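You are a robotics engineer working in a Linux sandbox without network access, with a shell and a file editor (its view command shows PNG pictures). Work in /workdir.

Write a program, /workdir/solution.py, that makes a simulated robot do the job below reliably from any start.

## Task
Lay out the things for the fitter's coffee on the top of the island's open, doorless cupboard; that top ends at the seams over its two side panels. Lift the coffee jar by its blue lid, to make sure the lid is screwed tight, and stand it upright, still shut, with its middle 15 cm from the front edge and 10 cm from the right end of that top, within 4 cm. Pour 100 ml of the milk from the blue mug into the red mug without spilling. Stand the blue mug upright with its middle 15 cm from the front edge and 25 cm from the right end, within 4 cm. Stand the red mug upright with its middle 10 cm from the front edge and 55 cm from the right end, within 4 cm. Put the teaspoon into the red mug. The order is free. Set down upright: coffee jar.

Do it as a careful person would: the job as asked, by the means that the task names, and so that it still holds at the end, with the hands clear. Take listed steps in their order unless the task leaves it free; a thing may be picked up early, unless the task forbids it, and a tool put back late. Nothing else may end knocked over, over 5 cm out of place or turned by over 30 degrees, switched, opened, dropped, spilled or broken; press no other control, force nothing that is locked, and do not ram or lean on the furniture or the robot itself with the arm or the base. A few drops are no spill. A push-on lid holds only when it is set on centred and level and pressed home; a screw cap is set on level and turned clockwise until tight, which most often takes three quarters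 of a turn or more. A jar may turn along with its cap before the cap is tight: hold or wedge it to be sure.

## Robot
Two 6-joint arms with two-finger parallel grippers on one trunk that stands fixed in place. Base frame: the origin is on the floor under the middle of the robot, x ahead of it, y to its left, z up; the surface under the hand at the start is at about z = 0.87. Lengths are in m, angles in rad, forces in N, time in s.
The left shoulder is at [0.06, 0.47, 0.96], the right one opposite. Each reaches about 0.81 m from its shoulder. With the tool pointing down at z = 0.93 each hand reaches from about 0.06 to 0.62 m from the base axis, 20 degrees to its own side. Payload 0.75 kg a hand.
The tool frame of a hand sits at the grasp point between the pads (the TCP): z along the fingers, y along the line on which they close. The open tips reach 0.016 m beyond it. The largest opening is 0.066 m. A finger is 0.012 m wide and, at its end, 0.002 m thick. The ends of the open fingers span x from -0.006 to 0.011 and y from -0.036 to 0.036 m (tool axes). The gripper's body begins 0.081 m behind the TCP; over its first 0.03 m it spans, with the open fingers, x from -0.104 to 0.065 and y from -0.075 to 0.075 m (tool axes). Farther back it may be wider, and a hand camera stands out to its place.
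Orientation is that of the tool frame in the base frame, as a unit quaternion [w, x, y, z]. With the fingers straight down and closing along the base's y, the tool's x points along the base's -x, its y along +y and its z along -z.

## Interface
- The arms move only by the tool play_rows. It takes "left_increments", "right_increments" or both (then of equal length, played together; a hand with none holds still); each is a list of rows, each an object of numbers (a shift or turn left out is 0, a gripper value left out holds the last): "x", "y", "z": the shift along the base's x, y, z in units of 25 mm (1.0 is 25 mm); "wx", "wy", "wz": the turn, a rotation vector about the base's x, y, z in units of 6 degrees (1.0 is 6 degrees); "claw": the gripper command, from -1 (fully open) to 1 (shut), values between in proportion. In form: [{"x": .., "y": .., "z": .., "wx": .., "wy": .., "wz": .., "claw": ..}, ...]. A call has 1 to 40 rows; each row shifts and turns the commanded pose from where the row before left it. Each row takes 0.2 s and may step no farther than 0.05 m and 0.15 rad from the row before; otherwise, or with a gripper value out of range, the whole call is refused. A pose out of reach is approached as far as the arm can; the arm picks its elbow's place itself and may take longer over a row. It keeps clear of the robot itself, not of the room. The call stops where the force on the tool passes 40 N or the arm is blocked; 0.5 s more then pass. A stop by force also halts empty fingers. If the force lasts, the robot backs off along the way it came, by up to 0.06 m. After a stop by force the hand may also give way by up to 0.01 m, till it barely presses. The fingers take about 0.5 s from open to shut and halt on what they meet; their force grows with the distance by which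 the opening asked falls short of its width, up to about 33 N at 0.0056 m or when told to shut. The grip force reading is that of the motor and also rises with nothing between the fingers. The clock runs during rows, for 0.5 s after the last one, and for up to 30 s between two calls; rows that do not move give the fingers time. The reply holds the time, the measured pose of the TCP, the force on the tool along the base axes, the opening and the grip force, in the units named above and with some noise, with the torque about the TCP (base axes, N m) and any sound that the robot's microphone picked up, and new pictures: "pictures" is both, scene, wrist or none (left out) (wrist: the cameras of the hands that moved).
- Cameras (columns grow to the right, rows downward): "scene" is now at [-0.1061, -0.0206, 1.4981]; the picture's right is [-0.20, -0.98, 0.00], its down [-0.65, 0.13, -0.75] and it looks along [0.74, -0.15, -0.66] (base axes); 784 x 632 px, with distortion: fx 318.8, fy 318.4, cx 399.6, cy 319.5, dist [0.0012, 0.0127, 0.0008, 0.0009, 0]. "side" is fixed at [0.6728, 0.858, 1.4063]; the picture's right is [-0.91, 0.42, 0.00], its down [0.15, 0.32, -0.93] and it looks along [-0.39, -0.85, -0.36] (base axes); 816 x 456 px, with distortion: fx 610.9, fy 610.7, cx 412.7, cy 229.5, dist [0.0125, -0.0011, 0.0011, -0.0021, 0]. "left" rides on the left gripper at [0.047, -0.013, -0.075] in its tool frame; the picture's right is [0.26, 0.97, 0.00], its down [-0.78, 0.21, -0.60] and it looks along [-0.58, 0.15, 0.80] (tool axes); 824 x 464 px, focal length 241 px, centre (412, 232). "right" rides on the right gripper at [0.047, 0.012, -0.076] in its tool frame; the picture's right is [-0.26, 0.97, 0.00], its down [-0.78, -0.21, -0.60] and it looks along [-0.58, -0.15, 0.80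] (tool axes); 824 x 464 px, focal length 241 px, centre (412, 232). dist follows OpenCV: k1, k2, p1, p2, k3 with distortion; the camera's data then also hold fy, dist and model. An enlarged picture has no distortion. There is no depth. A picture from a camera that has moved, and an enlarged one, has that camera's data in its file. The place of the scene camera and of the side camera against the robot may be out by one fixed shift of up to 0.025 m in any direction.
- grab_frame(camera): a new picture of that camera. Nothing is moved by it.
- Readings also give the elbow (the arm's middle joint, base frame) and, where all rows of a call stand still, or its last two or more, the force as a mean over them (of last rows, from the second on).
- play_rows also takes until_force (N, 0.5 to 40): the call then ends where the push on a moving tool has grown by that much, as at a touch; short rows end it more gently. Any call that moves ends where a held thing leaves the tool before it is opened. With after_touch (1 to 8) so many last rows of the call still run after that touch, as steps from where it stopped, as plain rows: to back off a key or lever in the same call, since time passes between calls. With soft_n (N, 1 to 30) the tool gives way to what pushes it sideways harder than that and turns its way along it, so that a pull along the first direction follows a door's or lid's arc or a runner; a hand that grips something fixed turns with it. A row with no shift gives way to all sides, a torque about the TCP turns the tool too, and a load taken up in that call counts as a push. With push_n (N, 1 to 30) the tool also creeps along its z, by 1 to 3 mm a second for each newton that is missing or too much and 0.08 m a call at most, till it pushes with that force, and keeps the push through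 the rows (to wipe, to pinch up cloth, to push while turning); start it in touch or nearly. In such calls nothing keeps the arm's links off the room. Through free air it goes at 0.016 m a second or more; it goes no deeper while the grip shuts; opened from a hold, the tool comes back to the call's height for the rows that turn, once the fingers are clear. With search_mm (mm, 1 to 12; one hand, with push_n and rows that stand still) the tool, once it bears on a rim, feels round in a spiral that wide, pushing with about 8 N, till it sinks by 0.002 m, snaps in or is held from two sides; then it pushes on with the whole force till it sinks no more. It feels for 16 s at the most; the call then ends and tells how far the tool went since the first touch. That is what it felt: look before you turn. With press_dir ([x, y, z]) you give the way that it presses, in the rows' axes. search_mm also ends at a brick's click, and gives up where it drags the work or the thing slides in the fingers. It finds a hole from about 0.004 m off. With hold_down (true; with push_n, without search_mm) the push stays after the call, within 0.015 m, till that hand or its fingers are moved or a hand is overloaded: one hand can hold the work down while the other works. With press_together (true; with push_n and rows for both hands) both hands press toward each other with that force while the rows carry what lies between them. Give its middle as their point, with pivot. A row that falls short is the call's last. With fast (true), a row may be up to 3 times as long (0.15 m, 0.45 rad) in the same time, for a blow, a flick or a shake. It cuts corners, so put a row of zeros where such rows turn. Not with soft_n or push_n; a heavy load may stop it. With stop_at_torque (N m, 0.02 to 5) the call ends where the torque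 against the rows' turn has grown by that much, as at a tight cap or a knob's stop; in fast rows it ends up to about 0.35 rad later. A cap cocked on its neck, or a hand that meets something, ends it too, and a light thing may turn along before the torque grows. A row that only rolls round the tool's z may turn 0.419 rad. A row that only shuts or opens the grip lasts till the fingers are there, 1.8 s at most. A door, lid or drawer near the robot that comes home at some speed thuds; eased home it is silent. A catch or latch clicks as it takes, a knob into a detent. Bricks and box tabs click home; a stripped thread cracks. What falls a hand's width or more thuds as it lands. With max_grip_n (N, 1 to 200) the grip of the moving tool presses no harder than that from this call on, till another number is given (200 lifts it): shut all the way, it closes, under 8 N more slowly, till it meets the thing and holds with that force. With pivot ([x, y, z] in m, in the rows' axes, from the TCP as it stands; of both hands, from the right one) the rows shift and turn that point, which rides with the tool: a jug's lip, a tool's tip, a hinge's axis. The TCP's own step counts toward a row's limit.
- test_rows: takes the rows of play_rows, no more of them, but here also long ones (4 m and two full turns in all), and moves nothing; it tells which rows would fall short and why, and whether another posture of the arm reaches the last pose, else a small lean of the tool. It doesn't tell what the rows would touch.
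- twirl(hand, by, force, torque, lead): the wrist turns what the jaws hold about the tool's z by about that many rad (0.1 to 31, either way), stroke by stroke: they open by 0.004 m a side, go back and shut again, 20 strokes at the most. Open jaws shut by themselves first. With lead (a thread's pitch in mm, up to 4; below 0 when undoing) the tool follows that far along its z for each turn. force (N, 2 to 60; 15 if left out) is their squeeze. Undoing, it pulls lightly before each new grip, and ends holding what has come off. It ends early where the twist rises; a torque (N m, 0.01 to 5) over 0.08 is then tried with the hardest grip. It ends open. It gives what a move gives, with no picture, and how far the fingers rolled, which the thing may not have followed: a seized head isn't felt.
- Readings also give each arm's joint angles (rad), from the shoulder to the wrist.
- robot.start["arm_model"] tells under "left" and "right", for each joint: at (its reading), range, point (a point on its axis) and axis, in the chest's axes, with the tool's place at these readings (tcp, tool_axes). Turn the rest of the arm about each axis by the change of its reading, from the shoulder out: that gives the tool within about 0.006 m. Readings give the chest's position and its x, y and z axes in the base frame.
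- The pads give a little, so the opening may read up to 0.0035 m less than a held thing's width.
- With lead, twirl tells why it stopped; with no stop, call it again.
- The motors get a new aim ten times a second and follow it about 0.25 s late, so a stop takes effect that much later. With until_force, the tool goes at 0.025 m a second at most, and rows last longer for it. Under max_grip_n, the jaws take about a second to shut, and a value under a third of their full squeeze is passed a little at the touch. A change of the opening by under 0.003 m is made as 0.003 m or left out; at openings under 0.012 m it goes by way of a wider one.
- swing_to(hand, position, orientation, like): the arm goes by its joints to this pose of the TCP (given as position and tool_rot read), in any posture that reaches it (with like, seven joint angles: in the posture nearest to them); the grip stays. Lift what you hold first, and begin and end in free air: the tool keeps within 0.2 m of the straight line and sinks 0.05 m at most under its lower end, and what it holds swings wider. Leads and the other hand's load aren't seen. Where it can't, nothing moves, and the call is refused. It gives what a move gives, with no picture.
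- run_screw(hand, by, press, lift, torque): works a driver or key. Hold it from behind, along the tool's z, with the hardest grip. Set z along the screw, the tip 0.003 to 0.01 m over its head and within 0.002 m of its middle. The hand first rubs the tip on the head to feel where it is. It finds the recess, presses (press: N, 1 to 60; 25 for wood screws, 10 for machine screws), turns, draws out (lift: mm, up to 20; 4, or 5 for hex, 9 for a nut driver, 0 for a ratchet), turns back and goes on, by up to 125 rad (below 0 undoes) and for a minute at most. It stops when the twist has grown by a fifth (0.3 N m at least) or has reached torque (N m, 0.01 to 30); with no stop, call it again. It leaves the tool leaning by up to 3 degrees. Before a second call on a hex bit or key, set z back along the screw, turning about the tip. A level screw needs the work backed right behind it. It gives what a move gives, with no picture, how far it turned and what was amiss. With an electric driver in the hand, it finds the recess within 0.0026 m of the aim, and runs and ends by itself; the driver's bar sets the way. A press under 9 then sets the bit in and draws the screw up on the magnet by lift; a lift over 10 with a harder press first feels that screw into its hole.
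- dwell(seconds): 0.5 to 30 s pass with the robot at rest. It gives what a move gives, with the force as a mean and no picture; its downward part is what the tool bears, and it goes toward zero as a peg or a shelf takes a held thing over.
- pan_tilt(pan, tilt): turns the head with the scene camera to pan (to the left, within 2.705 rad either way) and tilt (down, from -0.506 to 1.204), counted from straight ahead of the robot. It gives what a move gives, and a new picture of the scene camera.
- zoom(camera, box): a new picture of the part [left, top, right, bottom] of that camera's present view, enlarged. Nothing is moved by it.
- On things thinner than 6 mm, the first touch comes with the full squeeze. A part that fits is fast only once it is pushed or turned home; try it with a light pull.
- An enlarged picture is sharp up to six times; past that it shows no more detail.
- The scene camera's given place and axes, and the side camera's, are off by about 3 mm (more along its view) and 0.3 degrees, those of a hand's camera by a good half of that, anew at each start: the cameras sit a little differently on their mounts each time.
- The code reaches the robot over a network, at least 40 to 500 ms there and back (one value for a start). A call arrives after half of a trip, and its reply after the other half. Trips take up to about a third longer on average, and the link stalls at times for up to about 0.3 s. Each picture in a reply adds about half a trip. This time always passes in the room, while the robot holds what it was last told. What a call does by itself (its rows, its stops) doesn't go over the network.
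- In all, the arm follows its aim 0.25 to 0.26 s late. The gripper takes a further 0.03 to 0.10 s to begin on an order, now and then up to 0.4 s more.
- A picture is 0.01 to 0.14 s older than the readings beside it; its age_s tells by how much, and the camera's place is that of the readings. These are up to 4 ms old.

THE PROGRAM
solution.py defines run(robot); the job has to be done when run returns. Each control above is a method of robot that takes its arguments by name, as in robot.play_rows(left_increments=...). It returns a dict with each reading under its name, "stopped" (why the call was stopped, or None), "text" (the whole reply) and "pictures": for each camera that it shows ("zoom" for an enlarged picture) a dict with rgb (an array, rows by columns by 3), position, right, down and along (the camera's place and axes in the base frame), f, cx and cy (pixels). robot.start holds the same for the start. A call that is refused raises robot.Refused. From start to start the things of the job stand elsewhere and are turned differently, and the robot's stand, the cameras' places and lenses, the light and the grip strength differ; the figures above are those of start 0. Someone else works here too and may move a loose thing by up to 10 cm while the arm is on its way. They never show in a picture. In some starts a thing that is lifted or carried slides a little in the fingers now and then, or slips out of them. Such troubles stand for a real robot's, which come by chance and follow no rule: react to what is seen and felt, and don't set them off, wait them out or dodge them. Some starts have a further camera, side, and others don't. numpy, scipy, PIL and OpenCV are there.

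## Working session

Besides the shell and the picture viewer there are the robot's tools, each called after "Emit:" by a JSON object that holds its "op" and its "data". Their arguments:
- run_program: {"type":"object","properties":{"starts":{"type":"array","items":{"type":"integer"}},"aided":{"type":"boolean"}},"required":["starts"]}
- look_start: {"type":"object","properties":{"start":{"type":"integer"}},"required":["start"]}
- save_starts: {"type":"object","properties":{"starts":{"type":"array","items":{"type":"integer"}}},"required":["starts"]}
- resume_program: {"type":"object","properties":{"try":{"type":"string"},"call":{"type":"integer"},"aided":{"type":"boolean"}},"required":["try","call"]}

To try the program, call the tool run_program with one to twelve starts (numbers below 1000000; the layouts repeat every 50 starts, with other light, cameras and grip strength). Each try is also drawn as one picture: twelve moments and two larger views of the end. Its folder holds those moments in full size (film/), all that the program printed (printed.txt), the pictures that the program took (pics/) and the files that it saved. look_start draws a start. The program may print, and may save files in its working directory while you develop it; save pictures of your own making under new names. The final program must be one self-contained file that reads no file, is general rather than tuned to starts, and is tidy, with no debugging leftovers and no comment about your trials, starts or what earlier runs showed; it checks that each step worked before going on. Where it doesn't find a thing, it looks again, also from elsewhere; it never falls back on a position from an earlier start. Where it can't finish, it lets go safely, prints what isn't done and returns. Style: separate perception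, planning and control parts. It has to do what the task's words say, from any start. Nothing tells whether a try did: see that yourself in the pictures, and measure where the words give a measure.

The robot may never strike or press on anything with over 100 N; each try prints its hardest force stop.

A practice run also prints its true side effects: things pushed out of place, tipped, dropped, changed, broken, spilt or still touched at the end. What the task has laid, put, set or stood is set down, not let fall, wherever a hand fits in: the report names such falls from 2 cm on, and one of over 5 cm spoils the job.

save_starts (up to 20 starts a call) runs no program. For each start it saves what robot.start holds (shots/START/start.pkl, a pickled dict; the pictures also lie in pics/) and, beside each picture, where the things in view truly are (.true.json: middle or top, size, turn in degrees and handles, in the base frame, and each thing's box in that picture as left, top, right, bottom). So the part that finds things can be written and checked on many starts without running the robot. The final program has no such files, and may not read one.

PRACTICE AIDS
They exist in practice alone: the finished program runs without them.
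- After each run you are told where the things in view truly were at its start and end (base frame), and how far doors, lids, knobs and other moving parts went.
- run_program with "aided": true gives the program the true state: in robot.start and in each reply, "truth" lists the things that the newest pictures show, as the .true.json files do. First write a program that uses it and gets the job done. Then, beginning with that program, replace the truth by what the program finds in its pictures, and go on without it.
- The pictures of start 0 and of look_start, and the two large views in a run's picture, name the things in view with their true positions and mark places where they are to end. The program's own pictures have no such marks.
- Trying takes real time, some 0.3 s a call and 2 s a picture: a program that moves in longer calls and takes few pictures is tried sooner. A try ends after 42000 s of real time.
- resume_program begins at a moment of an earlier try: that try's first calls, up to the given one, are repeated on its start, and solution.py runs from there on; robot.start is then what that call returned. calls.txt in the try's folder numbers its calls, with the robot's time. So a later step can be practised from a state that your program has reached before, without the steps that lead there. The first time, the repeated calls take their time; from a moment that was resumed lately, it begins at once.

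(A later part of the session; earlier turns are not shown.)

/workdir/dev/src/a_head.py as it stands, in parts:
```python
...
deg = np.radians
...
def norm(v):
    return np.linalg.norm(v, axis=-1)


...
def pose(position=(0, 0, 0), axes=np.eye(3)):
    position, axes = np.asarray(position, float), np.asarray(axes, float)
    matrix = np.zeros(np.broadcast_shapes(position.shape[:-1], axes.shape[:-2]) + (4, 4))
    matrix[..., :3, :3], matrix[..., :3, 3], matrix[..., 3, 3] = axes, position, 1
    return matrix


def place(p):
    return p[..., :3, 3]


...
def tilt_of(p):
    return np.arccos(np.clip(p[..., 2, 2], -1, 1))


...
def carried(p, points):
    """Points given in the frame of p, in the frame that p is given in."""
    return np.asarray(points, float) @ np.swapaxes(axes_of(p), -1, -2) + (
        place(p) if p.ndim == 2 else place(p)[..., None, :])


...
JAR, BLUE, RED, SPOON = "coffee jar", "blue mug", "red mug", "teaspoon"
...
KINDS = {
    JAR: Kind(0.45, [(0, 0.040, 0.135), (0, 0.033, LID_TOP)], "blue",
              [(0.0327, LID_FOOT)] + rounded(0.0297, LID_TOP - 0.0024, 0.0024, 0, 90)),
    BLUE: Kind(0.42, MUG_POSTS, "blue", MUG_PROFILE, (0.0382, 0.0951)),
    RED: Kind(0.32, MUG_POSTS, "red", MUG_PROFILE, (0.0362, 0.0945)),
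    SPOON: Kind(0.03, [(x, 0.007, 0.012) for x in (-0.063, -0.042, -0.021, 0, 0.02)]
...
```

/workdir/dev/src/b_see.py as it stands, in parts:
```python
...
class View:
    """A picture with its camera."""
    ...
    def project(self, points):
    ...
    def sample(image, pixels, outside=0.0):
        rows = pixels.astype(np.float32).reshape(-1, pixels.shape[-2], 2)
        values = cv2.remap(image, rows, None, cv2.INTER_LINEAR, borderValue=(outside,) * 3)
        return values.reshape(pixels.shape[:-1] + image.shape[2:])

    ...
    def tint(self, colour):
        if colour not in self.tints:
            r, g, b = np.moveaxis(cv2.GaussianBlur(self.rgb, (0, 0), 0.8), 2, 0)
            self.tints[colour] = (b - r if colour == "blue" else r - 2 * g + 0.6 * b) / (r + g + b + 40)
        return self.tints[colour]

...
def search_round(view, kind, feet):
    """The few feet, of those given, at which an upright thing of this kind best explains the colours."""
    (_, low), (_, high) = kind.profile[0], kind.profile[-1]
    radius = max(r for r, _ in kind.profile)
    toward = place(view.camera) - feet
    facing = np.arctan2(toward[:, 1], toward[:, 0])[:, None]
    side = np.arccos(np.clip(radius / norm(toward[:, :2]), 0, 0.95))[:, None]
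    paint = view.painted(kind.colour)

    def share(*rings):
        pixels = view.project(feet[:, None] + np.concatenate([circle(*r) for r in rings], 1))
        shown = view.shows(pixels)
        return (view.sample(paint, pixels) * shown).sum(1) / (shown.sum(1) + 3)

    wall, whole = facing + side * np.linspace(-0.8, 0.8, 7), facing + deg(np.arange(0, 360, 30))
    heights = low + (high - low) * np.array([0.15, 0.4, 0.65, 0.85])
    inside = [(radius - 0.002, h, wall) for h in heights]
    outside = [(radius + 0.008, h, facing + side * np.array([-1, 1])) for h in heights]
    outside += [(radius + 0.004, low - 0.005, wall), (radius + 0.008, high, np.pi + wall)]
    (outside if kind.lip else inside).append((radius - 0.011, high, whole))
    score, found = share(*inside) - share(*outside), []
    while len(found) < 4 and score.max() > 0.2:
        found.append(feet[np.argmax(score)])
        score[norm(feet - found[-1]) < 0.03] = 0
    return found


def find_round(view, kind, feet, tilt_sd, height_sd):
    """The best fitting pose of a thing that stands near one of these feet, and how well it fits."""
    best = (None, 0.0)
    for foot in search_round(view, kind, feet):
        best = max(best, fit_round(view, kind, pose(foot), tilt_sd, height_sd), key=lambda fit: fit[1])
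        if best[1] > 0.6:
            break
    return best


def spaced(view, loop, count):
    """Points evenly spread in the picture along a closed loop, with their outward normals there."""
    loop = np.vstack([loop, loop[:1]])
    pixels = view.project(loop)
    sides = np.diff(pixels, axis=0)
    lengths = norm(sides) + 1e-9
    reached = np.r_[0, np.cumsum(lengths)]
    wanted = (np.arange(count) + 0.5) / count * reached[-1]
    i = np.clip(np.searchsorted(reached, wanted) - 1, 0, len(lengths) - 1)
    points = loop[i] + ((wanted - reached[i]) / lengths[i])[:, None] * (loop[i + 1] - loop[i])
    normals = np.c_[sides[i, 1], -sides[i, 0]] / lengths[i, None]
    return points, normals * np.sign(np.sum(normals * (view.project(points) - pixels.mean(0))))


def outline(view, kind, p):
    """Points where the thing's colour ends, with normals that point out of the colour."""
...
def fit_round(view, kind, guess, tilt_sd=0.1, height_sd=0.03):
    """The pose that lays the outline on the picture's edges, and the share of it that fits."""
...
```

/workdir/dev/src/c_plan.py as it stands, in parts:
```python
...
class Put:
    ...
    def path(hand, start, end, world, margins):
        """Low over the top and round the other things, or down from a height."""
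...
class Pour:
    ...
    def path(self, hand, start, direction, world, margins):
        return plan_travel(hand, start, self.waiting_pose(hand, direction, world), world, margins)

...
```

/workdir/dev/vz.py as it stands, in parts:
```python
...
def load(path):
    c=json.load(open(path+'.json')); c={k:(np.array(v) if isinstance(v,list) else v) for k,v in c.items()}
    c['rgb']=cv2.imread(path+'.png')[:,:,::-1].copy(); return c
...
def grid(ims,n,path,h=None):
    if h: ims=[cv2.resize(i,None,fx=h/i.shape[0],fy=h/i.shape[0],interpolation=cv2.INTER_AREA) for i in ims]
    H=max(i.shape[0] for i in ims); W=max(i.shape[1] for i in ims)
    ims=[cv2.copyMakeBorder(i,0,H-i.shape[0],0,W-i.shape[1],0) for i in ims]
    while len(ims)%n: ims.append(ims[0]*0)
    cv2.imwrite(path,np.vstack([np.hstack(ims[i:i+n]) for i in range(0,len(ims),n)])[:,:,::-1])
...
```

```bash
cd /workdir && cat dev/src/z_debug.py dev/vz.py mk.sh; ls runs/012_start1/pics | head -80
```

```text
# ================= DEBUG (dev builds only) =================
import time as _time, pickle as _pickle
np.set_printoptions(precision=1, suppress=True, linewidth=200)
_LOG = open('log.txt', 'w'); _S = dict(truth={}, clock=0, n=0, pic=0)
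def log(*a):
    print(f"[{_S['n']} t{_S['clock']:.0f}]", *a, file=_LOG, flush=True)
def _truth(name):
    return _S['truth'].get(name)
class _Proxy:
    def __init__(s, r): s._r = r; s.start = r.start; s.Refused = r.Refused; s._see(r.start)
    def _see(s, rep):
        _S['clock'] = rep.get('clock', _S['clock'])
        if 'zoom' in rep.get('pictures', {}) or 'scene' in rep.get('pictures', {}): _S['pic'] += 1
        if rep.get('stopped'): log('STOPPED', rep['stopped'], '|', rep['text'][:300])
        t = rep.get('text', '')
        if any(w in t for w in ('thud', 'heard', 'sound', 'click', 'crack')): log('SOUND', [l for l in t.split('\n') if any(w in l for w in ('thud', 'heard', 'sound', 'click', 'crack'))])
        if rep.get('truth'):
            T = rep['truth'] if isinstance(rep['truth'], list) else rep['truth']['things']; _S['mugs'] = [t for t in T if t['name'] == 'mug']
            for t in T: _S['truth'][t['name']] = t
    def __getattr__(s, k):
        f = getattr(s._r, k)
        def call(**kw):
            rep = f(**kw); _S['n'] += 1; s._see(rep); return rep
        return call
def _wrap(cls, name, after=None, before=None):
    f = getattr(cls, name)
    def g(self, *a, **k):
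        b = before(self, *a, **k) if before else None
        r = f(self, *a, **k)
        if after: after(self, r, b, *a, **k)
        return r
    setattr(cls, name, g)
def _mm(v): return np.round(np.asarray(v) * 1e3, 1)
def _w(job): return ' '.join(f"{n.split()[0]}{np.round(job.world.on_top(place(p))[:2]*1e3).astype(int)}{np.degrees(heading(p)):.0f}" for n, p in job.world.things.items())
def _tr(name):
    if name in MUGS: return [(t['centre'], t['yaw'], t['tilt']) for t in _S.get('mugs', [])]
    t = _truth(name); return t and (t['centre'], t['yaw'], t['tilt'])
_fit0 = fit_round; _fs0 = find_spoon; _ml0 = milk_level
def fit_round(view, kind, *a, **k):
    r = _fit0(view, kind, *a, **k); _S['fit'] = r[1]; _S['last'] = (view, kind, r[0]); return r
def find_spoon(*a, **k):
    r = _fs0(*a, **k); _S['fit'] = r[1]; return r
def milk_level(view, p):
    r = _ml0(view, p); log(f'level {r[0]*1e3:.1f} plain {r[1]:.2f} ml {mug_holds(r[0]):.0f}'); return r
def _slant(arm): return np.degrees(Rotation.from_matrix(arm.limb.slant).as_rotvec())
_wrap(Job, 'survey', lambda j, r, b: log('survey', _w(j)))
_wrap(Job, 'glance', lambda j, r, b: r and log('MOVED', _w(j)))
_wrap(Job, 'find_the_top', lambda j, r, b: log('top', _mm(place(j.world.top)), np.degrees(heading(j.world.top)), 'dz', _mm(j.head.too_high), 'mounts', [_mm(place(a.mount) - place(a.given_mount)) for a in j.arms.values()]))
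_wrap(Job, 'carry_out', before=lambda j, p: log('PLAN', p.hand.limb.side, p.hand.name, type(p.errand).__name__, 'lean', round(np.degrees(np.arccos(-p.hand.grip[2, 2]))), 'az', round(np.degrees(np.arctan2(p.hand.grip[1, 3], p.hand.grip[0, 3]))), 'end', _mm(j.world.on_top(place(p.end))[:2]) if isinstance(p.errand, Put) else np.degrees(p.end)))
_wrap(Job, 'sight', lambda j, r, b, arm, n, w: log(f" sight {_S['fit']:.2f} off", _mm(arm.limb.offset), 'slant', _slant(arm), f"head {np.degrees(heading(j.world.things[n])):.0f}"))
def _hold(j, r, b, arm):
    a, c = np.linalg.inv(b), np.linalg.inv(arm.hand.grip); h = head_of(arm.hand.name)
    log(f" hold {_S['fit']:.2f} w {arm.width*1e3:.1f} moved", _mm(carried(c, h) - carried(a, h)), np.degrees(turn_between(a, c)), _tr(arm.hand.name) if arm.hand.name not in MUGS else '')
_wrap(Job, 'check_hold', _hold, lambda j, arm: arm.hand.grip)
_wrap(Job, 'locate_load', lambda j, r, b, arm, *a: log(f" locate {r} {_S['fit']:.2f} off", _mm(arm.limb.offset), 'slant', _slant(arm), f'tilt {np.degrees(tilt_of(arm.hand.thing_at(arm.tool))):.1f}'))
_wrap(Arm, 'touch_down', lambda a, r, b, e: log(f" touch exp {e*1e3:.1f} went {(b[0]-place(a.read)[2])*1e3:.1f} calls {_S['n']-b[1]}"), lambda a, e: (place(a.read)[2], _S['n']))
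def _full(j, arm, last):
    e = arm.hand.thing_at(arm.tool); v = j.scene(np.vstack([around(BLUE, e, 0.02), around(RED, j.world.things[RED], 0.02)]), False); p, q = _fit0(v, KINDS[BLUE], e, 0.06, 0.01)
    log(f" FULL want {np.degrees(last):.1f} read {np.degrees(tilt_of(e)):.1f} seen {np.degrees(tilt_of(p)):.1f} q {q:.2f} d", _mm(place(p) - place(e)), _tr(BLUE))
Job.at_full_tilt = _full
def _above(j, arm):
    e = arm.hand.thing_at(arm.tool); j.scene(np.vstack([around(SPOON, e, 0.04), around(RED, j.world.things[RED], 0.02)]), False)
    log(' ABOVE spoon believed', _mm(carried(e, 0.007 * Z)), f'{np.degrees(tilt_of(e)):.0f}', 'red', _mm(place(j.world.things[RED])), _tr(SPOON), _tr(RED))
Job.above_mug = _above
def _after_pour(j, r, b, arm): j.milk_in(RED); j.milk_in(BLUE)
_wrap(Job, 'put_blue_down', _after_pour)
_wrap(Job, 'recover', before=lambda j, arm: log('RECOVER', arm.hand.name, arm.hand.holding, arm.width, f"fit {_S.get('fit',0):.2f} pic {_S['pic']}"))
_run0 = run
def run(robot):
    _run0(_Proxy(robot))
import cv2, numpy as np, json, pickle
def load(path):
    c=json.load(open(path+'.json')); c={k:(np.array(v) if isinstance(v,list) else v) for k,v in c.items()}
    c['rgb']=cv2.imread(path+'.png')[:,:,::-1].copy(); return c
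def proj(c,P):
    d=np.atleast_2d(P)-c['position']; z=d@c['along']; x=d@c['right']/z; y=d@c['down']/z
    if 'dist' in c:
        k1,k2,p1,p2,k3=c['dist']; r=x*x+y*y; g=1+k1*r+k2*r*r+k3*r**3
        x,y=x*g+2*p1*x*y+p2*(r+2*x*x),y*g+p1*(r+2*y*y)+2*p2*x*y
    return np.c_[c['f']*x+c['cx'],c.get('fy',c['f'])*y+c['cy']]
def circ(c,r,z,n=90):
    a=np.linspace(0,2*np.pi,n); return np.c_[c[0]+r*np.cos(a),c[1]+r*np.sin(a),np.full(n,z)]
def draw(im,uv,col=(0,255,0),s=1):
    cv2.polylines(im,[np.round(((uv+0.5)*s-0.5)*16).astype(np.int32)],False,col,1,cv2.LINE_AA,4)
def axis(t):
    y=np.radians(t['yaw']); return np.array(t['centre'][:2])-0.019*np.array([np.cos(y),np.sin(y)])
def grid(ims,n,path,h=None):
    if h: ims=[cv2.resize(i,None,fx=h/i.shape[0],fy=h/i.shape[0],interpolation=cv2.INTER_AREA) for i in ims]
    H=max(i.shape[0] for i in ims); W=max(i.shape[1] for i in ims)
    ims=[cv2.copyMakeBorder(i,0,H-i.shape[0],0,W-i.shape[1],0) for i in ims]
    while len(ims)%n: ims.append(ims[0]*0)
    cv2.imwrite(path,np.vstack([np.hstack(ims[i:i+n]) for i in range(0,len(ims),n)])[:,:,::-1])
def plot(series,W=600,H=170,title=''):
    im=np.full((H,W,3),255,np.uint8); xs=np.concatenate([np.asarray(s[0],float) for s in series]); ys=np.concatenate([np.asarray(s[1],float) for s in series])
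    x0,x1,y0,y1=xs.min(),xs.max()+1e-9,np.nanmin(ys),np.nanmax(ys)+1e-9
    f=lambda x,y:np.c_[40+(np.asarray(x)-x0)/(x1-x0)*(W-50),H-15-(np.asarray(y)-y0)/(y1-y0)*(H-25)]
    def ticks(a,b,n):
        s=10**np.floor(np.log10((b-a)/n)); s*=[k for k in(1,2,5,10) if (b-a)/(s*k)<=n][0]; return np.arange(np.ceil(a/s)*s,b,s)
    for y in ticks(y0,y1,7):
        v=int(f([x0],[y])[0,1]); cv2.line(im,(40,v),(W,v),(220,220,220)); cv2.putText(im,f'{y:.4g}',(0,v+4),0,0.35,(0,0,0))
    for x in ticks(x0,x1,12):
        v=int(f([x],[y0])[0,0]); cv2.line(im,(v,0),(v,H-15),(230,230,230)); cv2.putText(im,f'{x:.4g}',(v-8,H-3),0,0.35,(0,0,0))
    for s,c in zip(series,[(0,0,255),(255,0,0),(0,150,0),(200,0,200),(0,170,200),(0,0,0)]*5):
        uv=f(s[0],s[1]); uv=uv[np.isfinite(uv).all(1)]
        if len(s)<3: draw(im,uv,c)
        if len(uv)<200 or len(s)>2:
            for u in uv: cv2.circle(im,tuple(u.astype(int)),2,c,-1)
    cv2.putText(im,title,(45,12),0,0.4,(0,0,0)); return im
#!/bin/bash
cd /workdir/dev/src; cat a_head.py b_see.py c_plan.py d_arm.py e_job.py "$@" > /workdir/solution.py; python3 -m py_compile /workdir/solution.py; wc -l /workdir/solution.py
000_left.json
000_left.png
000_right.json
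000_right.png
000_scene.json
000_scene.png
000_side.json
000_side.png
004_scene.json
004_scene.png
005_zoom.json
005_zoom.png
006_zoom.json
006_zoom.png
007_zoom.json
007_zoom.png
010_zoom.json
010_zoom.png
011_zoom.json
011_zoom.png
013_zoom.json
013_zoom.png
017_zoom.json
017_zoom.png
025_zoom.json
025_zoom.png
028_zoom.json
028_zoom.png
030_zoom.json
030_zoom.png
032_zoom.json
032_zoom.png
041_zoom.json
041_zoom.png
044_zoom.json
044_zoom.png
045_zoom.json
045_zoom.png
048_zoom.json
048_zoom.png
051_zoom.json
051_zoom.png
052_zoom.json
052_zoom.png
055_zoom.json
055_zoom.png
058_zoom.json
058_zoom.png
059_zoom.json
059_zoom.png
062_zoom.json
062_zoom.png
065_zoom.json
065_zoom.png
066_zoom.json
066_zoom.png
069_zoom.json
069_zoom.png
072_zoom.json
072_zoom.png
073_zoom.json
073_zoom.png
076_zoom.json
076_zoom.png
082_zoom.json
082_zoom.png
085_zoom.json
085_zoom.png
086_zoom.json
086_zoom.png
094_zoom.json
094_zoom.png
095_scene.json
095_scene.png
096_zoom.json
096_zoom.png
098_zoom.json
098_zoom.png
099_zoom.json
099_zoom.png
```

```bash
cd /workdir && sed -n 28,66p runs/012_start1/calls.txt | cut -c1-150; ls runs/012_start1/pics | grep png | tr '\n' ' '
```

```text
28 41.7 s play_rows
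29 43.6 s play_rows
30 44.4 s play_rows
31 45.7 s play_rows
32 47.7 s play_rows
33 51.3 s play_rows
34 51.5 s zoom
35 59.0 s play_rows
36 59.1 s zoom
37 60.7 s zoom
38 66.7 s play_rows
39 66.8 s zoom
40 74.2 s play_rows
41 74.3 s zoom
42 75.8 s zoom
43 81.8 s play_rows
44 81.9 s zoom
45 89.2 s play_rows
46 89.3 s zoom
47 90.9 s zoom
48 96.8 s play_rows
49 97.0 s zoom
50 104.4 s play_rows
51 104.5 s zoom
52 106.0 s zoom
53 112.0 s play_rows
54 112.1 s zoom
55 119.5 s play_rows
56 119.6 s zoom
57 121.2 s zoom
58 122.6 s play_rows
59 123.4 s play_rows
60 123.5 s zoom
61 125.7 s play_rows
62 126.6 s play_rows
63 128.0 s play_rows
64 129.6 s play_rows
65 129.8 s zoom
66 134.9 s play_rows
000_left.png 000_right.png 000_scene.png 000_side.png 004_scene.png 005_zoom.png 006_zoom.png 007_zoom.png 010_zoom.png 011_zoom.png 013_zoom.png 017_zoom.png 025_zoom.png 028_zoom.png 030_zoom.png 032_zoom.png 041_zoom.png 044_zoom.png 045_zoom.png 048_zoom.png 051_zoom.png 052_zoom.png 055_zoom.png 058_zoom.png 059_zoom.png 062_zoom.png 065_zoom.png 066_zoom.png 069_zoom.png 072_zoom.png 073_zoom.png 076_zoom.png 082_zoom.png 085_zoom.png 086_zoom.png 094_zoom.png 095_scene.png 096_zoom.png 098_zoom.png 099_zoom.png 103_zoom.png 109_zoom.png 112_zoom.png 113_zoom.png 115_zoom.png 117_zoom.png 121_zoom.png 122_zoom.png 130_zoom.png 131_zoom.png 132_zoom.png 135_zoom.png 136_zoom.png 140_zoom.png 151_zoom.png 154_zoom.png 161_zoom.png 164_zoom.png 165_zoom.png 167_zoom.png 169_zoom.png 171_zoom.png 173_zoom.png 175_zoom.png 176_zoom.png 179_zoom.png 181_zoom.png 182_zoom.png 184_zoom.png 187_zoom.png 188_zoom.png 190_zoom.png 192_zoom.png 193_zoom.png 196_zoom.png 198_zoom.png 199_zoom.png 201_zoom.png 204_zoom.png 205_zoom.png 207_zoom.png 209_zoom.png 210_zoom.png 213_zoom.png 215_zoom.png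 216_zoom.png 218_zoom.png 221_zoom.png 222_zoom.png 224_zoom.png 226_zoom.png 227_zoom.png 229_zoom.png 232_zoom.png 233_zoom.png 235_zoom.png 237_zoom.png 238_zoom.png 240_zoom.png 243_zoom.png 244_zoom.png 246_zoom.png 248_zoom.png 249_zoom.png 251_zoom.png 254_zoom.png 255_zoom.png 257_zoom.png 259_zoom.png 260_zoom.png 262_zoom.png 265_zoom.png 266_zoom.png 268_zoom.png 270_zoom.png 271_zoom.png 273_zoom.png 276_zoom.png 277_zoom.png 279_zoom.png 
```

View /workdir/runs/012_start1/film.png

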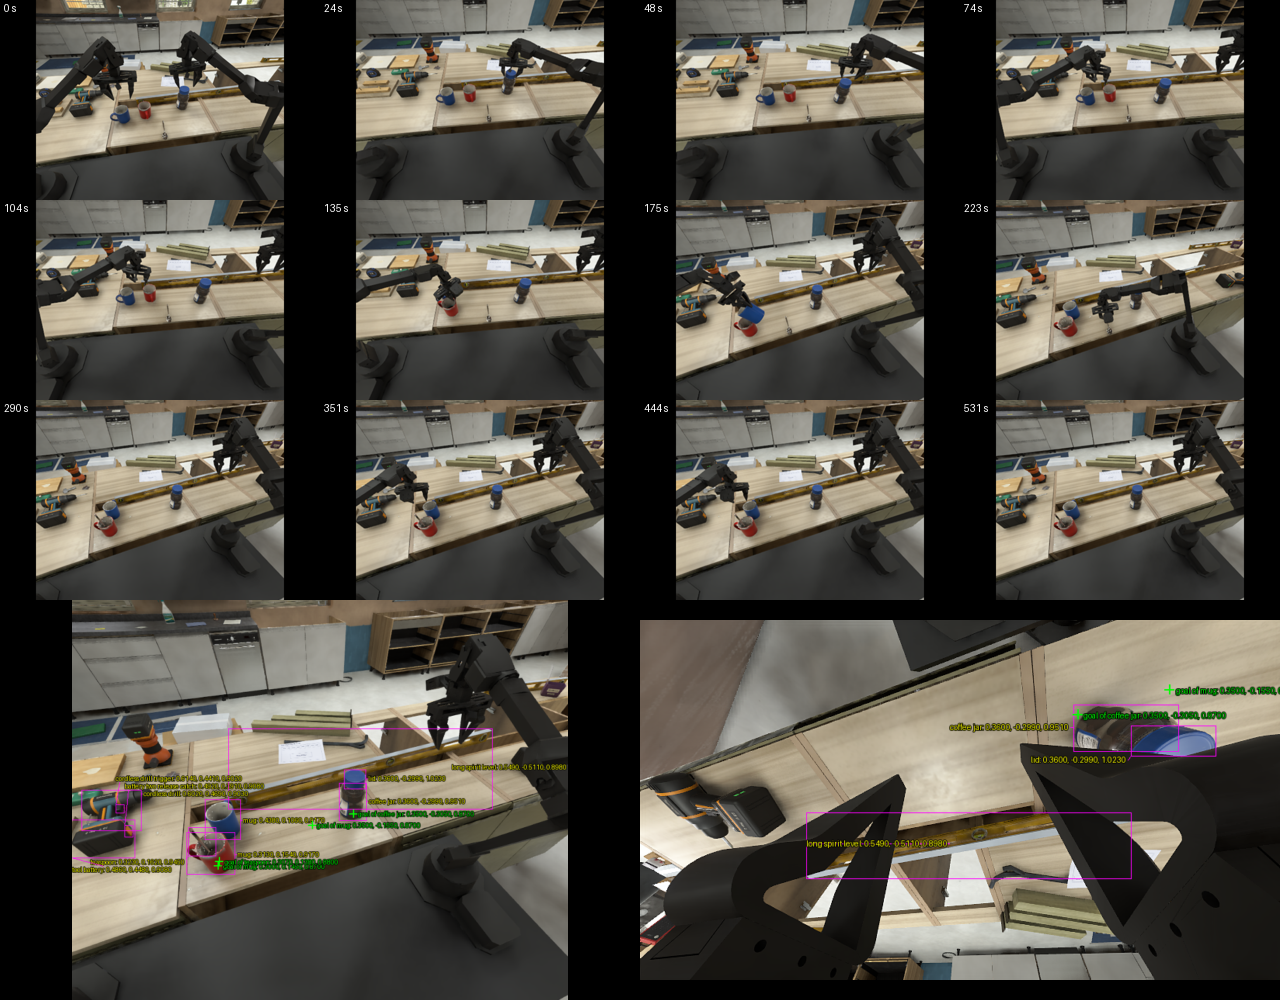

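```bash
cd /workdir && python3 -c "
import sys; sys.path.insert(0,'dev')
import vz
P='runs/012_start1/pics/'
ims=[vz.load(P+n+'_zoom')['rgb'] for n in ['045','052','073','076','165','171']]
vz.grid(ims,3,'/tmp/a.png',h=330)
import json
for n in ['044','045','165','164']: print(n,json.load(open(P+n+'_zoom.json')))
"
```

```text
044 {'position': [-0.1148, -0.0091, 1.4824], 'right': [-0.0985, -0.9951, 0.0], 'down': [-0.7663, 0.0759, -0.638], 'along': [0.6349, -0.0629, -0.77], 'f': 616.5, 'cx': 358.4, 'cy': 309.0, 'age_s': 0.043}
045 {'position': [0.347, 0.0869, 1.0935], 'right': [0.0958, 0.9933, -0.0647], 'down': [0.6706, -0.0163, 0.7416], 'along': [0.7356, -0.1143, -0.6677], 'f': 442.7, 'cx': 645.6, 'cy': 426.7, 'age_s': 0.048}
165 {'position': [0.4729, 0.157, 1.0958], 'right': [0.1755, -0.9844, -0.0129], 'down': [-0.7921, -0.1489, 0.592], 'along': [-0.5846, -0.0938, -0.8058], 'f': 410.6, 'cx': 216.7, 'cy': 395.8, 'age_s': 0.038}
164 {'position': [-0.1148, -0.0336, 1.49], 'right': [-0.3425, -0.9395, 0.0], 'down': [-0.6735, 0.2455, -0.6973], 'along': [0.6551, -0.2388, -0.7168], 'f': 614.5, 'cx': 511.4, 'cy': 211.2, 'age_s': 0.054}
```

View /tmp/a.png

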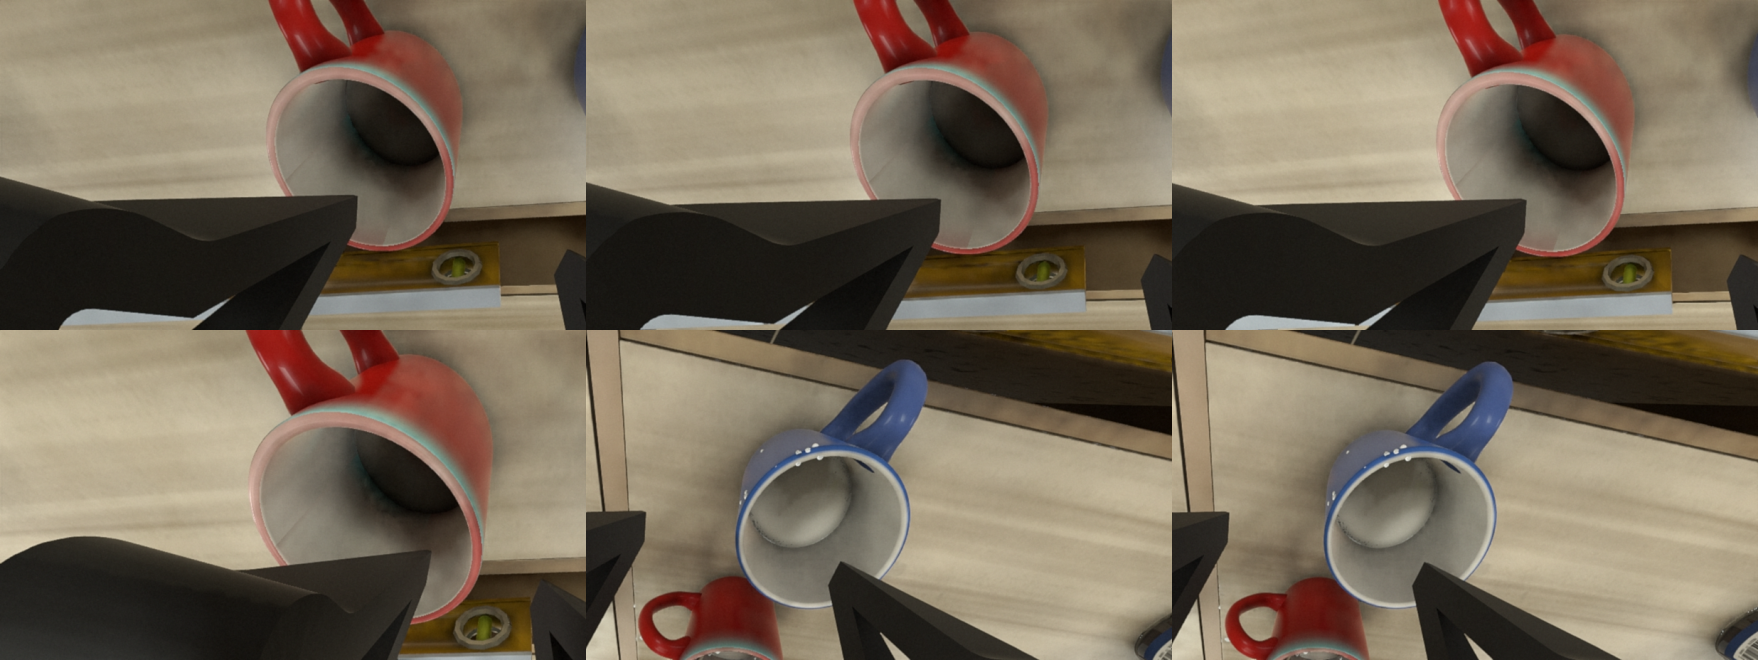

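```bash
cd /workdir && cat dev/t_see.py | head -70; python3 - <<'E'
import pickle
d=pickle.load(open('/workdir/runs/010_start1/data.pkl','rb'))
print(type(d), len(d))
x=d[0] if isinstance(d,list) else d
print({k:(type(v).__name__) for k,v in x.items()} if isinstance(x,dict) else [type(v) for v in x])
E
```

```text
import sys,pickle,json,time,glob
exec(open('dev/src/a_head.py').read()); exec(open('dev/src/b_see.py').read())
import importlib.util
sys.path.insert(0,'dev'); import vz
np.set_printoptions(precision=1,suppress=True,linewidth=200)
def mx(t):
    y=np.radians(t['yaw']); return np.array(t['centre'])-0.019*np.array([np.cos(y),np.sin(y),0])-[0,0,0.047]
def test(tag,pic,tr,top):
    t0=time.time(); v=View(pic); feet=grid(np.arange(0.15,0.68,0.007),np.arange(-0.55,0.42,0.007),TABLE).reshape(-1,3); f={}
    for n in (JAR,BLUE,RED):
        f[n]=find_round(v,KINDS[n],feet,0.002,0.03)
    good=[place(p)[2]-TABLE for p,q in f.values() if q>0.6]; dz=np.median(good) if good else 0
    v.camera=shifted(v.camera,-dz*Z); w=World(find_top(v)); 
    if w.top is None: print(tag,'no top'); return
    mugs=sorted(tr['mugs'],key=lambda t:-mx(t)[1]); T={JAR:np.array(tr['coffee jar']['centre']),BLUE:mx(mugs[0]),RED:mx(mugs[1])}; Yw={BLUE:mugs[0]['yaw'],RED:mugs[1]['yaw']}
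    e=(place(w.top)-top+[0.15,0.33,0])[:2]; s=f'{tag} dz {dz*1e3:.0f} top {e*1e3} {np.degrees(heading(w.top)):.0f}'
    for n in f:
        if f[n][0] is None: s+=' | none'; continue
        p,q=fit_round(v,KINDS[n],pose(place(f[n][0])*[1,1,0]+TABLE*Z),tilt_sd=0.002,height_sd=0.001); w.things[n]=p; s+=f' | {n[0]} {((place(p)-T[n])[:2]-e)*1e3} {q:.2f}'
        if n in MUGS: s+=f' h{np.degrees(wrap(heading(with_handle(p,handle_votes(v,n,p)))-np.radians(Yw[n]))):.0f}'
    p,q=find_spoon(v,w); t=tr['teaspoon']; s+=f" | s {((place(p)-t['centre'])[:2]-e)*1e3} {np.degrees(wrap(heading(p)-np.radians(t['yaw']))):.0f} {q:.2f}"
    print(s,f'{time.time()-t0:.1f}s')
if __name__=='__main__':
  for s in (0,1,5,6,7,9,10):
    D=pickle.load(open(f'runs/010_start{s}/data.pkl','rb')); test(f'o{s}',D['over'],D['truth'],np.array(D['top']))
  for s in range(20):
    st=pickle.load(open(f'shots/{s}/start.pkl','rb')); J=json.load(open(glob.glob(f'shots/{s}/pics/*scene.true.json')[0])); J=J if isinstance(J,list) else J['things']
    tr={t['name']:t for t in J}; tr['mugs']=[t for t in J if t['name']=='mug']
    try: test(f's{s}',st['pictures']['scene'],tr,np.array([t for t in J if 'cupboard' in t['name']][0]['top']))
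    except (KeyError,IndexError) as ex: print(s,'missing',ex)
<class 'dict'> 12
{'truth': 'dict', 'top': 'list', 'full': 'dict', 'over': 'dict', 'blue': 'dict', 'red': 'dict', 'lid': 'dict', 'side': 'dict', 'wblue1': 'dict', 'wblue2': 'dict', 'wred': 'dict', 'wspoon': 'dict'}
```

```bash
cd /workdir && python3 - <<'E'
import re
p='dev/src/b_see.py'; s=open(p).read()
old=s[s.index('def find_round('):s.index('def spaced(')]
new='''def search_near(view, kind, guess, within):
    """The few feet near a guess at which the thing's outline best meets the edges of its colour."""
    points, normals = outline(view, kind, guess)
    scale = view.scale(carried(guess, kind.profile[-1][1] * Z))
    slope = np.gradient(cv2.GaussianBlur(view.tint(kind.colour), (0, 0), 1.0))[::-1]
    slack = cv2.getStructuringElement(cv2.MORPH_ELLIPSE, (2 * int(0.0018 * scale) + 1,) * 2)
    steps = np.arange(-within, within + 0.001, 0.003)
    shifts = np.vstack([grid(steps, steps, z).reshape(-1, 3) for z in np.arange(-0.015, 0.016, 0.005)])
    angles, score = np.round(np.arctan2(normals[:, 1], normals[:, 0]) / deg(20)) * deg(20), 0
    for angle in np.unique(angles):
        fall = -slope[0] * np.cos(angle) - slope[1] * np.sin(angle)
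        aslant = abs(slope[1] * np.cos(angle) - slope[0] * np.sin(angle))
        edge = np.clip((fall - 2 * aslant - 0.003) / 0.006, 0, 1) * (1 - view.hidden)
        pixels = view.project(points[angles == angle] + shifts[:, None])
        score += view.sample(cv2.dilate(edge.astype(np.float32), slack), pixels).sum(1)
    return best_few(place(guess) + shifts, score / len(points), 0.1, 0.012)


def best_few(feet, score, least, apart):
    found = []
    while len(found) < 4 and score.max() > least:
        found.append(feet[np.argmax(score)])
        score[norm(feet - found[-1]) < apart] = 0
    return found


def best_fit(view, kind, feet, tilt_sd, height_sd):
    """The best fitting pose of a thing that stands near one of these feet, and how well it fits."""
    best = (None, 0.0)
    for foot in feet:
        best = max(best, fit_round(view, kind, pose(foot), tilt_sd, height_sd), key=lambda fit: fit[1])
        if best[1] > 0.6:
            break
    return best


'''
s=s.replace(old,new)
old=s[s.index('    score, found = share(*inside)'):s.index('def search_near(')]
s=s.replace(old,'''    return best_few(feet, share(*inside) - share(*outside), 0.2, 0.03)


''')
open(p,'w').write(s)
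E
cat > dev/t_near.py <<'E'
import sys,pickle,json,time,glob
exec(open('dev/src/a_head.py').read()); exec(open('dev/src/b_see.py').read())
sys.path.insert(0,'dev'); import vz
np.set_printoptions(precision=1,suppress=True,linewidth=200)
P='runs/012_start1/pics/'
cases=[(vz.load(P+n+'_zoom'),k,np.array(f)) for n,k,f in [('045',RED,(0.403,0.037,.87)),('073',RED,(0.403,0.037,.87)),('076',RED,(0.403,0.037,.87)),('165',BLUE,(0.423,0.112,.87)),('171',BLUE,(0.423,0.112,.87)),('011',JAR,(0.449,-0.227,.87)),('013',JAR,(0.449,-0.227,.87))]]
def mx(t):
    y=np.radians(t['yaw']); return np.array(t['centre'])-0.019*np.array([np.cos(y),np.sin(y),0])-[0,0,0.047]
for s in (0,1,5,6,7,9,10):
    D=pickle.load(open(f'runs/010_start{s}/data.pkl','rb')); mugs=sorted(D['truth']['mugs'],key=lambda t:-mx(t)[1])
    for k,n,i in (('wblue1',BLUE,0),('wblue2',BLUE,0),('wred',RED,1)): cases.append((D[k],n,mx(mugs[i])))
rng=np.random.default_rng(0)
for pic,n,f in cases:
    v=View(pic); out=[]; t0=time.time()
    for k in range(4):
        g=f+np.r_[rng.uniform(-.022,.022,2),rng.uniform(-.005,.005)]
        feet=search_near(v,KINDS[n],pose(g),0.035); p,q=best_fit(v,KINDS[n],feet,0.06,0.02)
        out.append(f'{q:.2f} {np.round((place(p)+p[:3,2]*0.095-f-[0,0,.095])*1e3).astype(int)} t{np.degrees(tilt_of(p)):.0f} n{np.argmin([norm(a-place(p)) for a in feet])}' if p is not None else 'none')
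    print(n[:4],' | '.join(out),f'{(time.time()-t0)/4:.1f}s')
E
python3 dev/t_near.py
```

```text
red  0.75 [ 5 -7  0] t0 n0 | 0.75 [ 5 -7  0] t0 n1 | 0.75 [ 5 -7  0] t0 n0 | 0.75 [ 5 -7  0] t0 n0 0.1s
red  0.75 [ 4 -6  0] t1 n0 | 0.75 [ 4 -6  0] t1 n0 | 0.75 [ 4 -6  0] t1 n0 | 0.75 [ 4 -6  0] t1 n1 0.1s
red  0.67 [ 4 -6  0] t0 n0 | 0.67 [ 4 -6  0] t0 n0 | 0.67 [ 4 -6  0] t0 n0 | 0.67 [ 4 -6  0] t0 n0 0.2s
blue 0.80 [2 0 1] t0 n0 | 0.80 [2 0 1] t0 n0 | 0.80 [2 0 1] t0 n0 | 0.80 [2 0 1] t0 n0 0.1s
blue 0.81 [2 0 1] t0 n0 | 0.81 [2 0 1] t0 n0 | 0.82 [2 0 1] t0 n0 | 0.81 [2 0 1] t0 n0 0.1s
coff 0.98 [4 4 3] t2 n2 | 0.97 [4 4 3] t2 n1 | 0.97 [4 4 3] t2 n1 | 0.98 [4 4 3] t2 n1 0.1s
coff 0.97 [2 6 3] t5 n0 | 0.97 [2 6 3] t5 n0 | 0.97 [2 6 3] t5 n0 | 0.97 [2 6 3] t5 n0 0.1sTraceback (most recent call last):
  File "/workdir/dev/t_near.py", line 14, in <module>
    v=View(pic); out=[]; t0=time.time()
  File "<string>", line 17, in __init__
KeyError: 'right'
```

```bash
cd /workdir && python3 - <<'E'
import pickle
d=pickle.load(open('/workdir/runs/010_start1/data.pkl','rb'))
print({k:(type(v).__name__, getattr(v,'shape',None)) for k,v in d['wred'].items()})
for k,v in d['wred'].items():
    if isinstance(v,dict): print(k,list(v))
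E
```

```text
{'rgb': ('ndarray', (464, 824, 3)), 'h': ('int', None), 'w': ('int', None), 'position': ('ndarray', (3,)), 'axes': ('ndarray', (3, 3)), 'focal': ('ndarray', (2,)), 'centre': ('ndarray', (2,)), 'dist': ('NoneType', None), 'tool': ('ndarray', (4, 4))}
```

```bash
cd /workdir && python3 - <<'E'
p='dev/t_near.py'; s=open(p).read()
s=s.replace("cases.append((D[k],n,mx(mugs[i])))","d=D[k]; A=d['axes'] if abs(d['axes'][2,2])>0 else None; cases.append((dict(rgb=d['rgb'],position=d['position'],right=A[:,0] if COL else A[0],down=A[:,1] if COL else A[1],along=A[:,2] if COL else A[2],f=d['focal'][0],cx=d['centre'][0]+.5,cy=d['centre'][1]+.5),n,mx(mugs[i])))")
s=s.replace("def mx(t)","COL=int(sys.argv[1])\ndef mx(t)")
open(p,'w').write(s)
E
grep -n "axes" dev/xlib.py dev/fit0.py | head -5; python3 dev/t_near.py 1 | tail -21
```

```text
dev/fit0.py:11:        u,_,vt=np.linalg.svd(np.c_[pic['right'],pic['down'],pic['along']]); s.axes=u@vt
dev/fit0.py:15:        d=(np.atleast_2d(P)-s.position)@s.axes; xy=d[:,:2]/np.maximum(d[:,2:],1e-3)
dev/fit0.py:20:    def scale(s,P): return s.focal[0]/max(0.02,(np.asarray(P)-s.position)@s.axes[:,2])
blue 0.95 [  0 -10   6] t4 n0 | 0.95 [  0 -10   6] t4 n0 | 0.95 [  0 -10   6] t4 n1 | 0.95 [  0 -10   6] t4 n0 0.2s
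blue 0.89 [ -1 -10   7] t4 n0 | 0.89 [ -1 -10   7] t4 n0 | 0.89 [ -1 -10   7] t4 n0 | 0.89 [ -1 -10   7] t4 n0 0.2s
red  0.82 [ -3 -11  11] t4 n0 | 0.82 [ -3 -11  11] t4 n0 | 0.82 [ -3 -11  11] t4 n0 | 0.82 [ -3 -11  11] t4 n0 0.2s
blue 0.89 [0 1 1] t1 n0 | 0.89 [0 1 1] t1 n0 | 0.89 [0 1 1] t1 n0 | 0.89 [0 1 1] t1 n1 0.2s
blue 0.86 [0 1 0] t0 n0 | 0.86 [0 1 0] t0 n0 | 0.86 [0 1 0] t0 n0 | 0.86 [0 1 0] t0 n0 0.2s
red  0.85 [-1  0  0] t0 n0 | 0.85 [-1  0  0] t0 n0 | 0.85 [-1  0  0] t0 n0 | 0.85 [-1  0  0] t0 n0 0.2s
blue 0.83 [0 3 0] t2 n0 | 0.83 [0 3 0] t2 n1 | 0.83 [0 3 0] t2 n0 | 0.83 [0 3 0] t2 n0 0.2s
blue 0.81 [ 0  2 -1] t2 n0 | 0.81 [ 0  2 -1] t2 n0 | 0.81 [ 0  2 -1] t2 n0 | 0.81 [ 0  2 -1] t2 n0 0.2s
red  0.91 [ 2  1 -3] t2 n0 | 0.91 [ 2  1 -3] t2 n0 | 0.91 [ 2  1 -3] t2 n0 | 0.91 [ 2  1 -3] t2 n0 0.2s
blue 0.93 [-3  3  0] t5 n0 | 0.93 [-3  3  0] t5 n0 | 0.93 [-3  3  0] t5 n0 | 0.93 [-3  3  0] t5 n2 0.2s
blue 0.87 [0 4 0] t5 n0 | 0.87 [0 4 0] t5 n1 | 0.87 [0 4 0] t5 n0 | 0.87 [0 4 0] t5 n0 0.2s
red  0.85 [-1  6 -1] t6 n1 | 0.85 [-1  6 -1] t6 n1 | 0.85 [-1  6 -1] t6 n0 | 0.85 [-1  6 -1] t6 n1 0.2s
blue 0.77 [-2 -2  4] t1 n0 | 0.77 [-2 -2  4] t1 n0 | 0.77 [-2 -2  4] t1 n0 | 0.77 [-2 -2  4] t1 n0 0.2s
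blue 0.78 [-2 -2  4] t1 n0 | 0.78 [-2 -2  4] t1 n0 | 0.78 [-2 -2  4] t1 n0 | 0.78 [-2 -2  4] t1 n0 0.2s
red  0.87 [-3 -2  5] t1 n0 | 0.87 [-3 -2  5] t1 n0 | 0.87 [-3 -2  5] t1 n0 | 0.87 [-3 -2  5] t1 n0 0.2s
blue 0.91 [-1  1  0] t0 n0 | 0.91 [-1  1  0] t0 n0 | 0.91 [-1  1  0] t0 n0 | 0.91 [-1  1  0] t0 n0 0.2s
blue 0.85 [ 0  2 -1] t1 n0 | 0.85 [ 0  2 -1] t1 n0 | 0.85 [ 0  2 -1] t1 n0 | 0.85 [ 0  2 -1] t1 n0 0.2s
red  0.78 [ 0  2 -1] t1 n0 | 0.79 [ 0  2 -1] t1 n0 | 0.78 [ 0  2 -1] t1 n0 | 0.79 [ 0  2 -1] t1 n0 0.1s
blue 0.90 [-1 -2  2] t0 n0 | 0.90 [-1 -2  2] t0 n0 | 0.90 [-1 -2  2] t0 n0 | 0.90 [-1 -2  2] t0 n0 0.2s
blue 0.89 [-1 -2  2] t0 n0 | 0.89 [-1 -2  2] t0 n0 | 0.89 [-1 -2  2] t0 n0 | 0.89 [-1 -2  2] t0 n0 0.2s
red  0.87 [-4 -3  3] t1 n0 | 0.87 [-4 -3  3] t1 n0 | 0.87 [-4 -3  3] t1 n0 | 0.87 [-4 -3  3] t1 n0 0.2s
```

```bash
cd /workdir; python3 -c "
import sys; sys.path.insert(0,'dev')
import vz
P='runs/012_start1/pics/'
ims=[vz.load(P+n+'_zoom')['rgb'] for n in ['109','113','115','130','131','135','136','140','151','154','161']]
vz.grid(ims,4,'/tmp/a.png',h=300)
"
```

```text
(no output)
```

View /tmp/a.png

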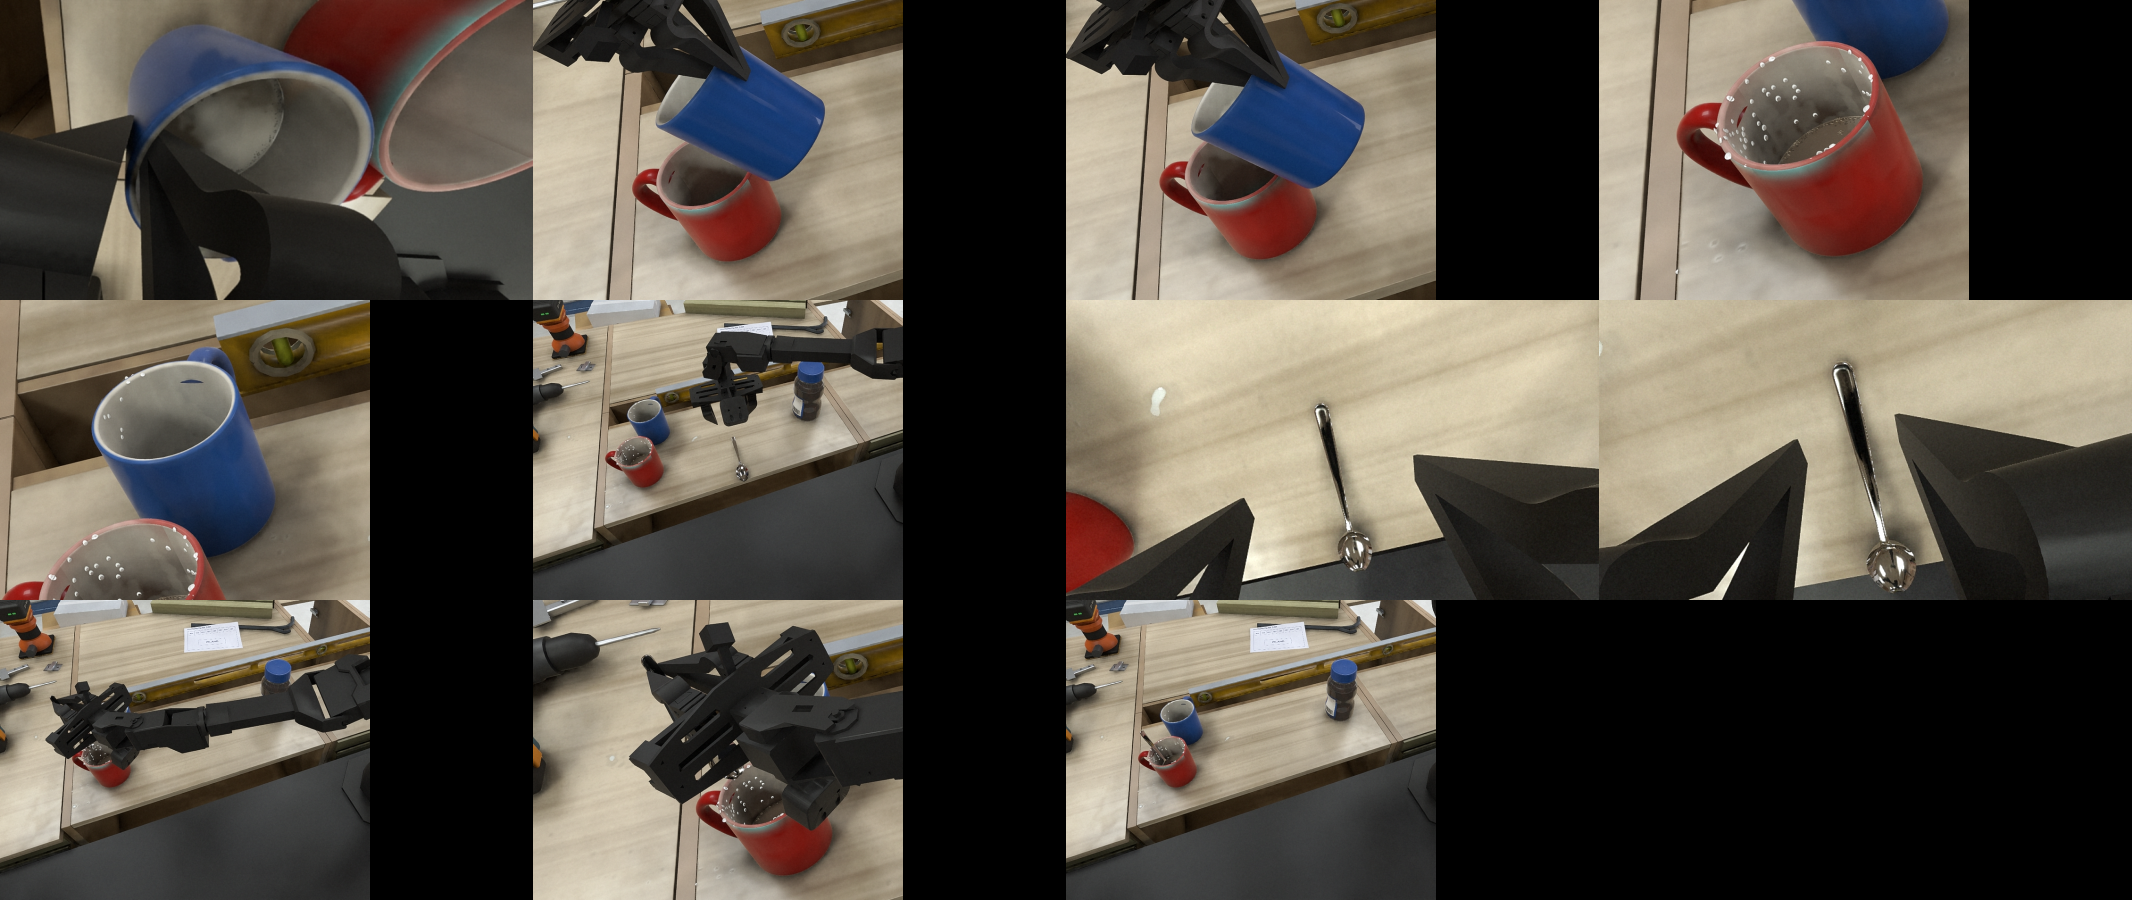

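```bash
cd /workdir && sed -n 122,134p runs/012_start1/calls.txt && cat > solution.py <<'E'
import numpy as np
from scipy.spatial.transform import Rotation as R
def run(robot):
    s=robot.start; w,x,y,z=s['right_tool_rot']; A=R.from_quat([x,y,z,w]).as_matrix()
    f=A[:,2]*[1,1,0]; f/=np.linalg.norm(f); l=np.cross([0,0,1],f)
    def mv(d):
        d=np.array(d)/0.025/5
        robot.play_rows(right_increments=[dict(x=d[0],y=d[1],z=d[2])]*5); robot.grab_frame(camera='right')
    robot.grab_frame(camera='right')
    mv(-0.06*f); mv(-0.05*f); mv(0.11*f+0.07*l); mv(-0.14*l); mv(-0.05*f)
E
```

```text
122 223.8 s play_rows
123 225.2 s play_rows
124 226.9 s play_rows
125 231.7 s play_rows
126 231.8 s zoom
127 233.1 s play_rows
128 233.9 s play_rows
129 234.1 s zoom
130 237.8 s play_rows
131 238.6 s play_rows
132 240.0 s play_rows
133 242.1 s play_rows
134 249.9 s play_rows
```

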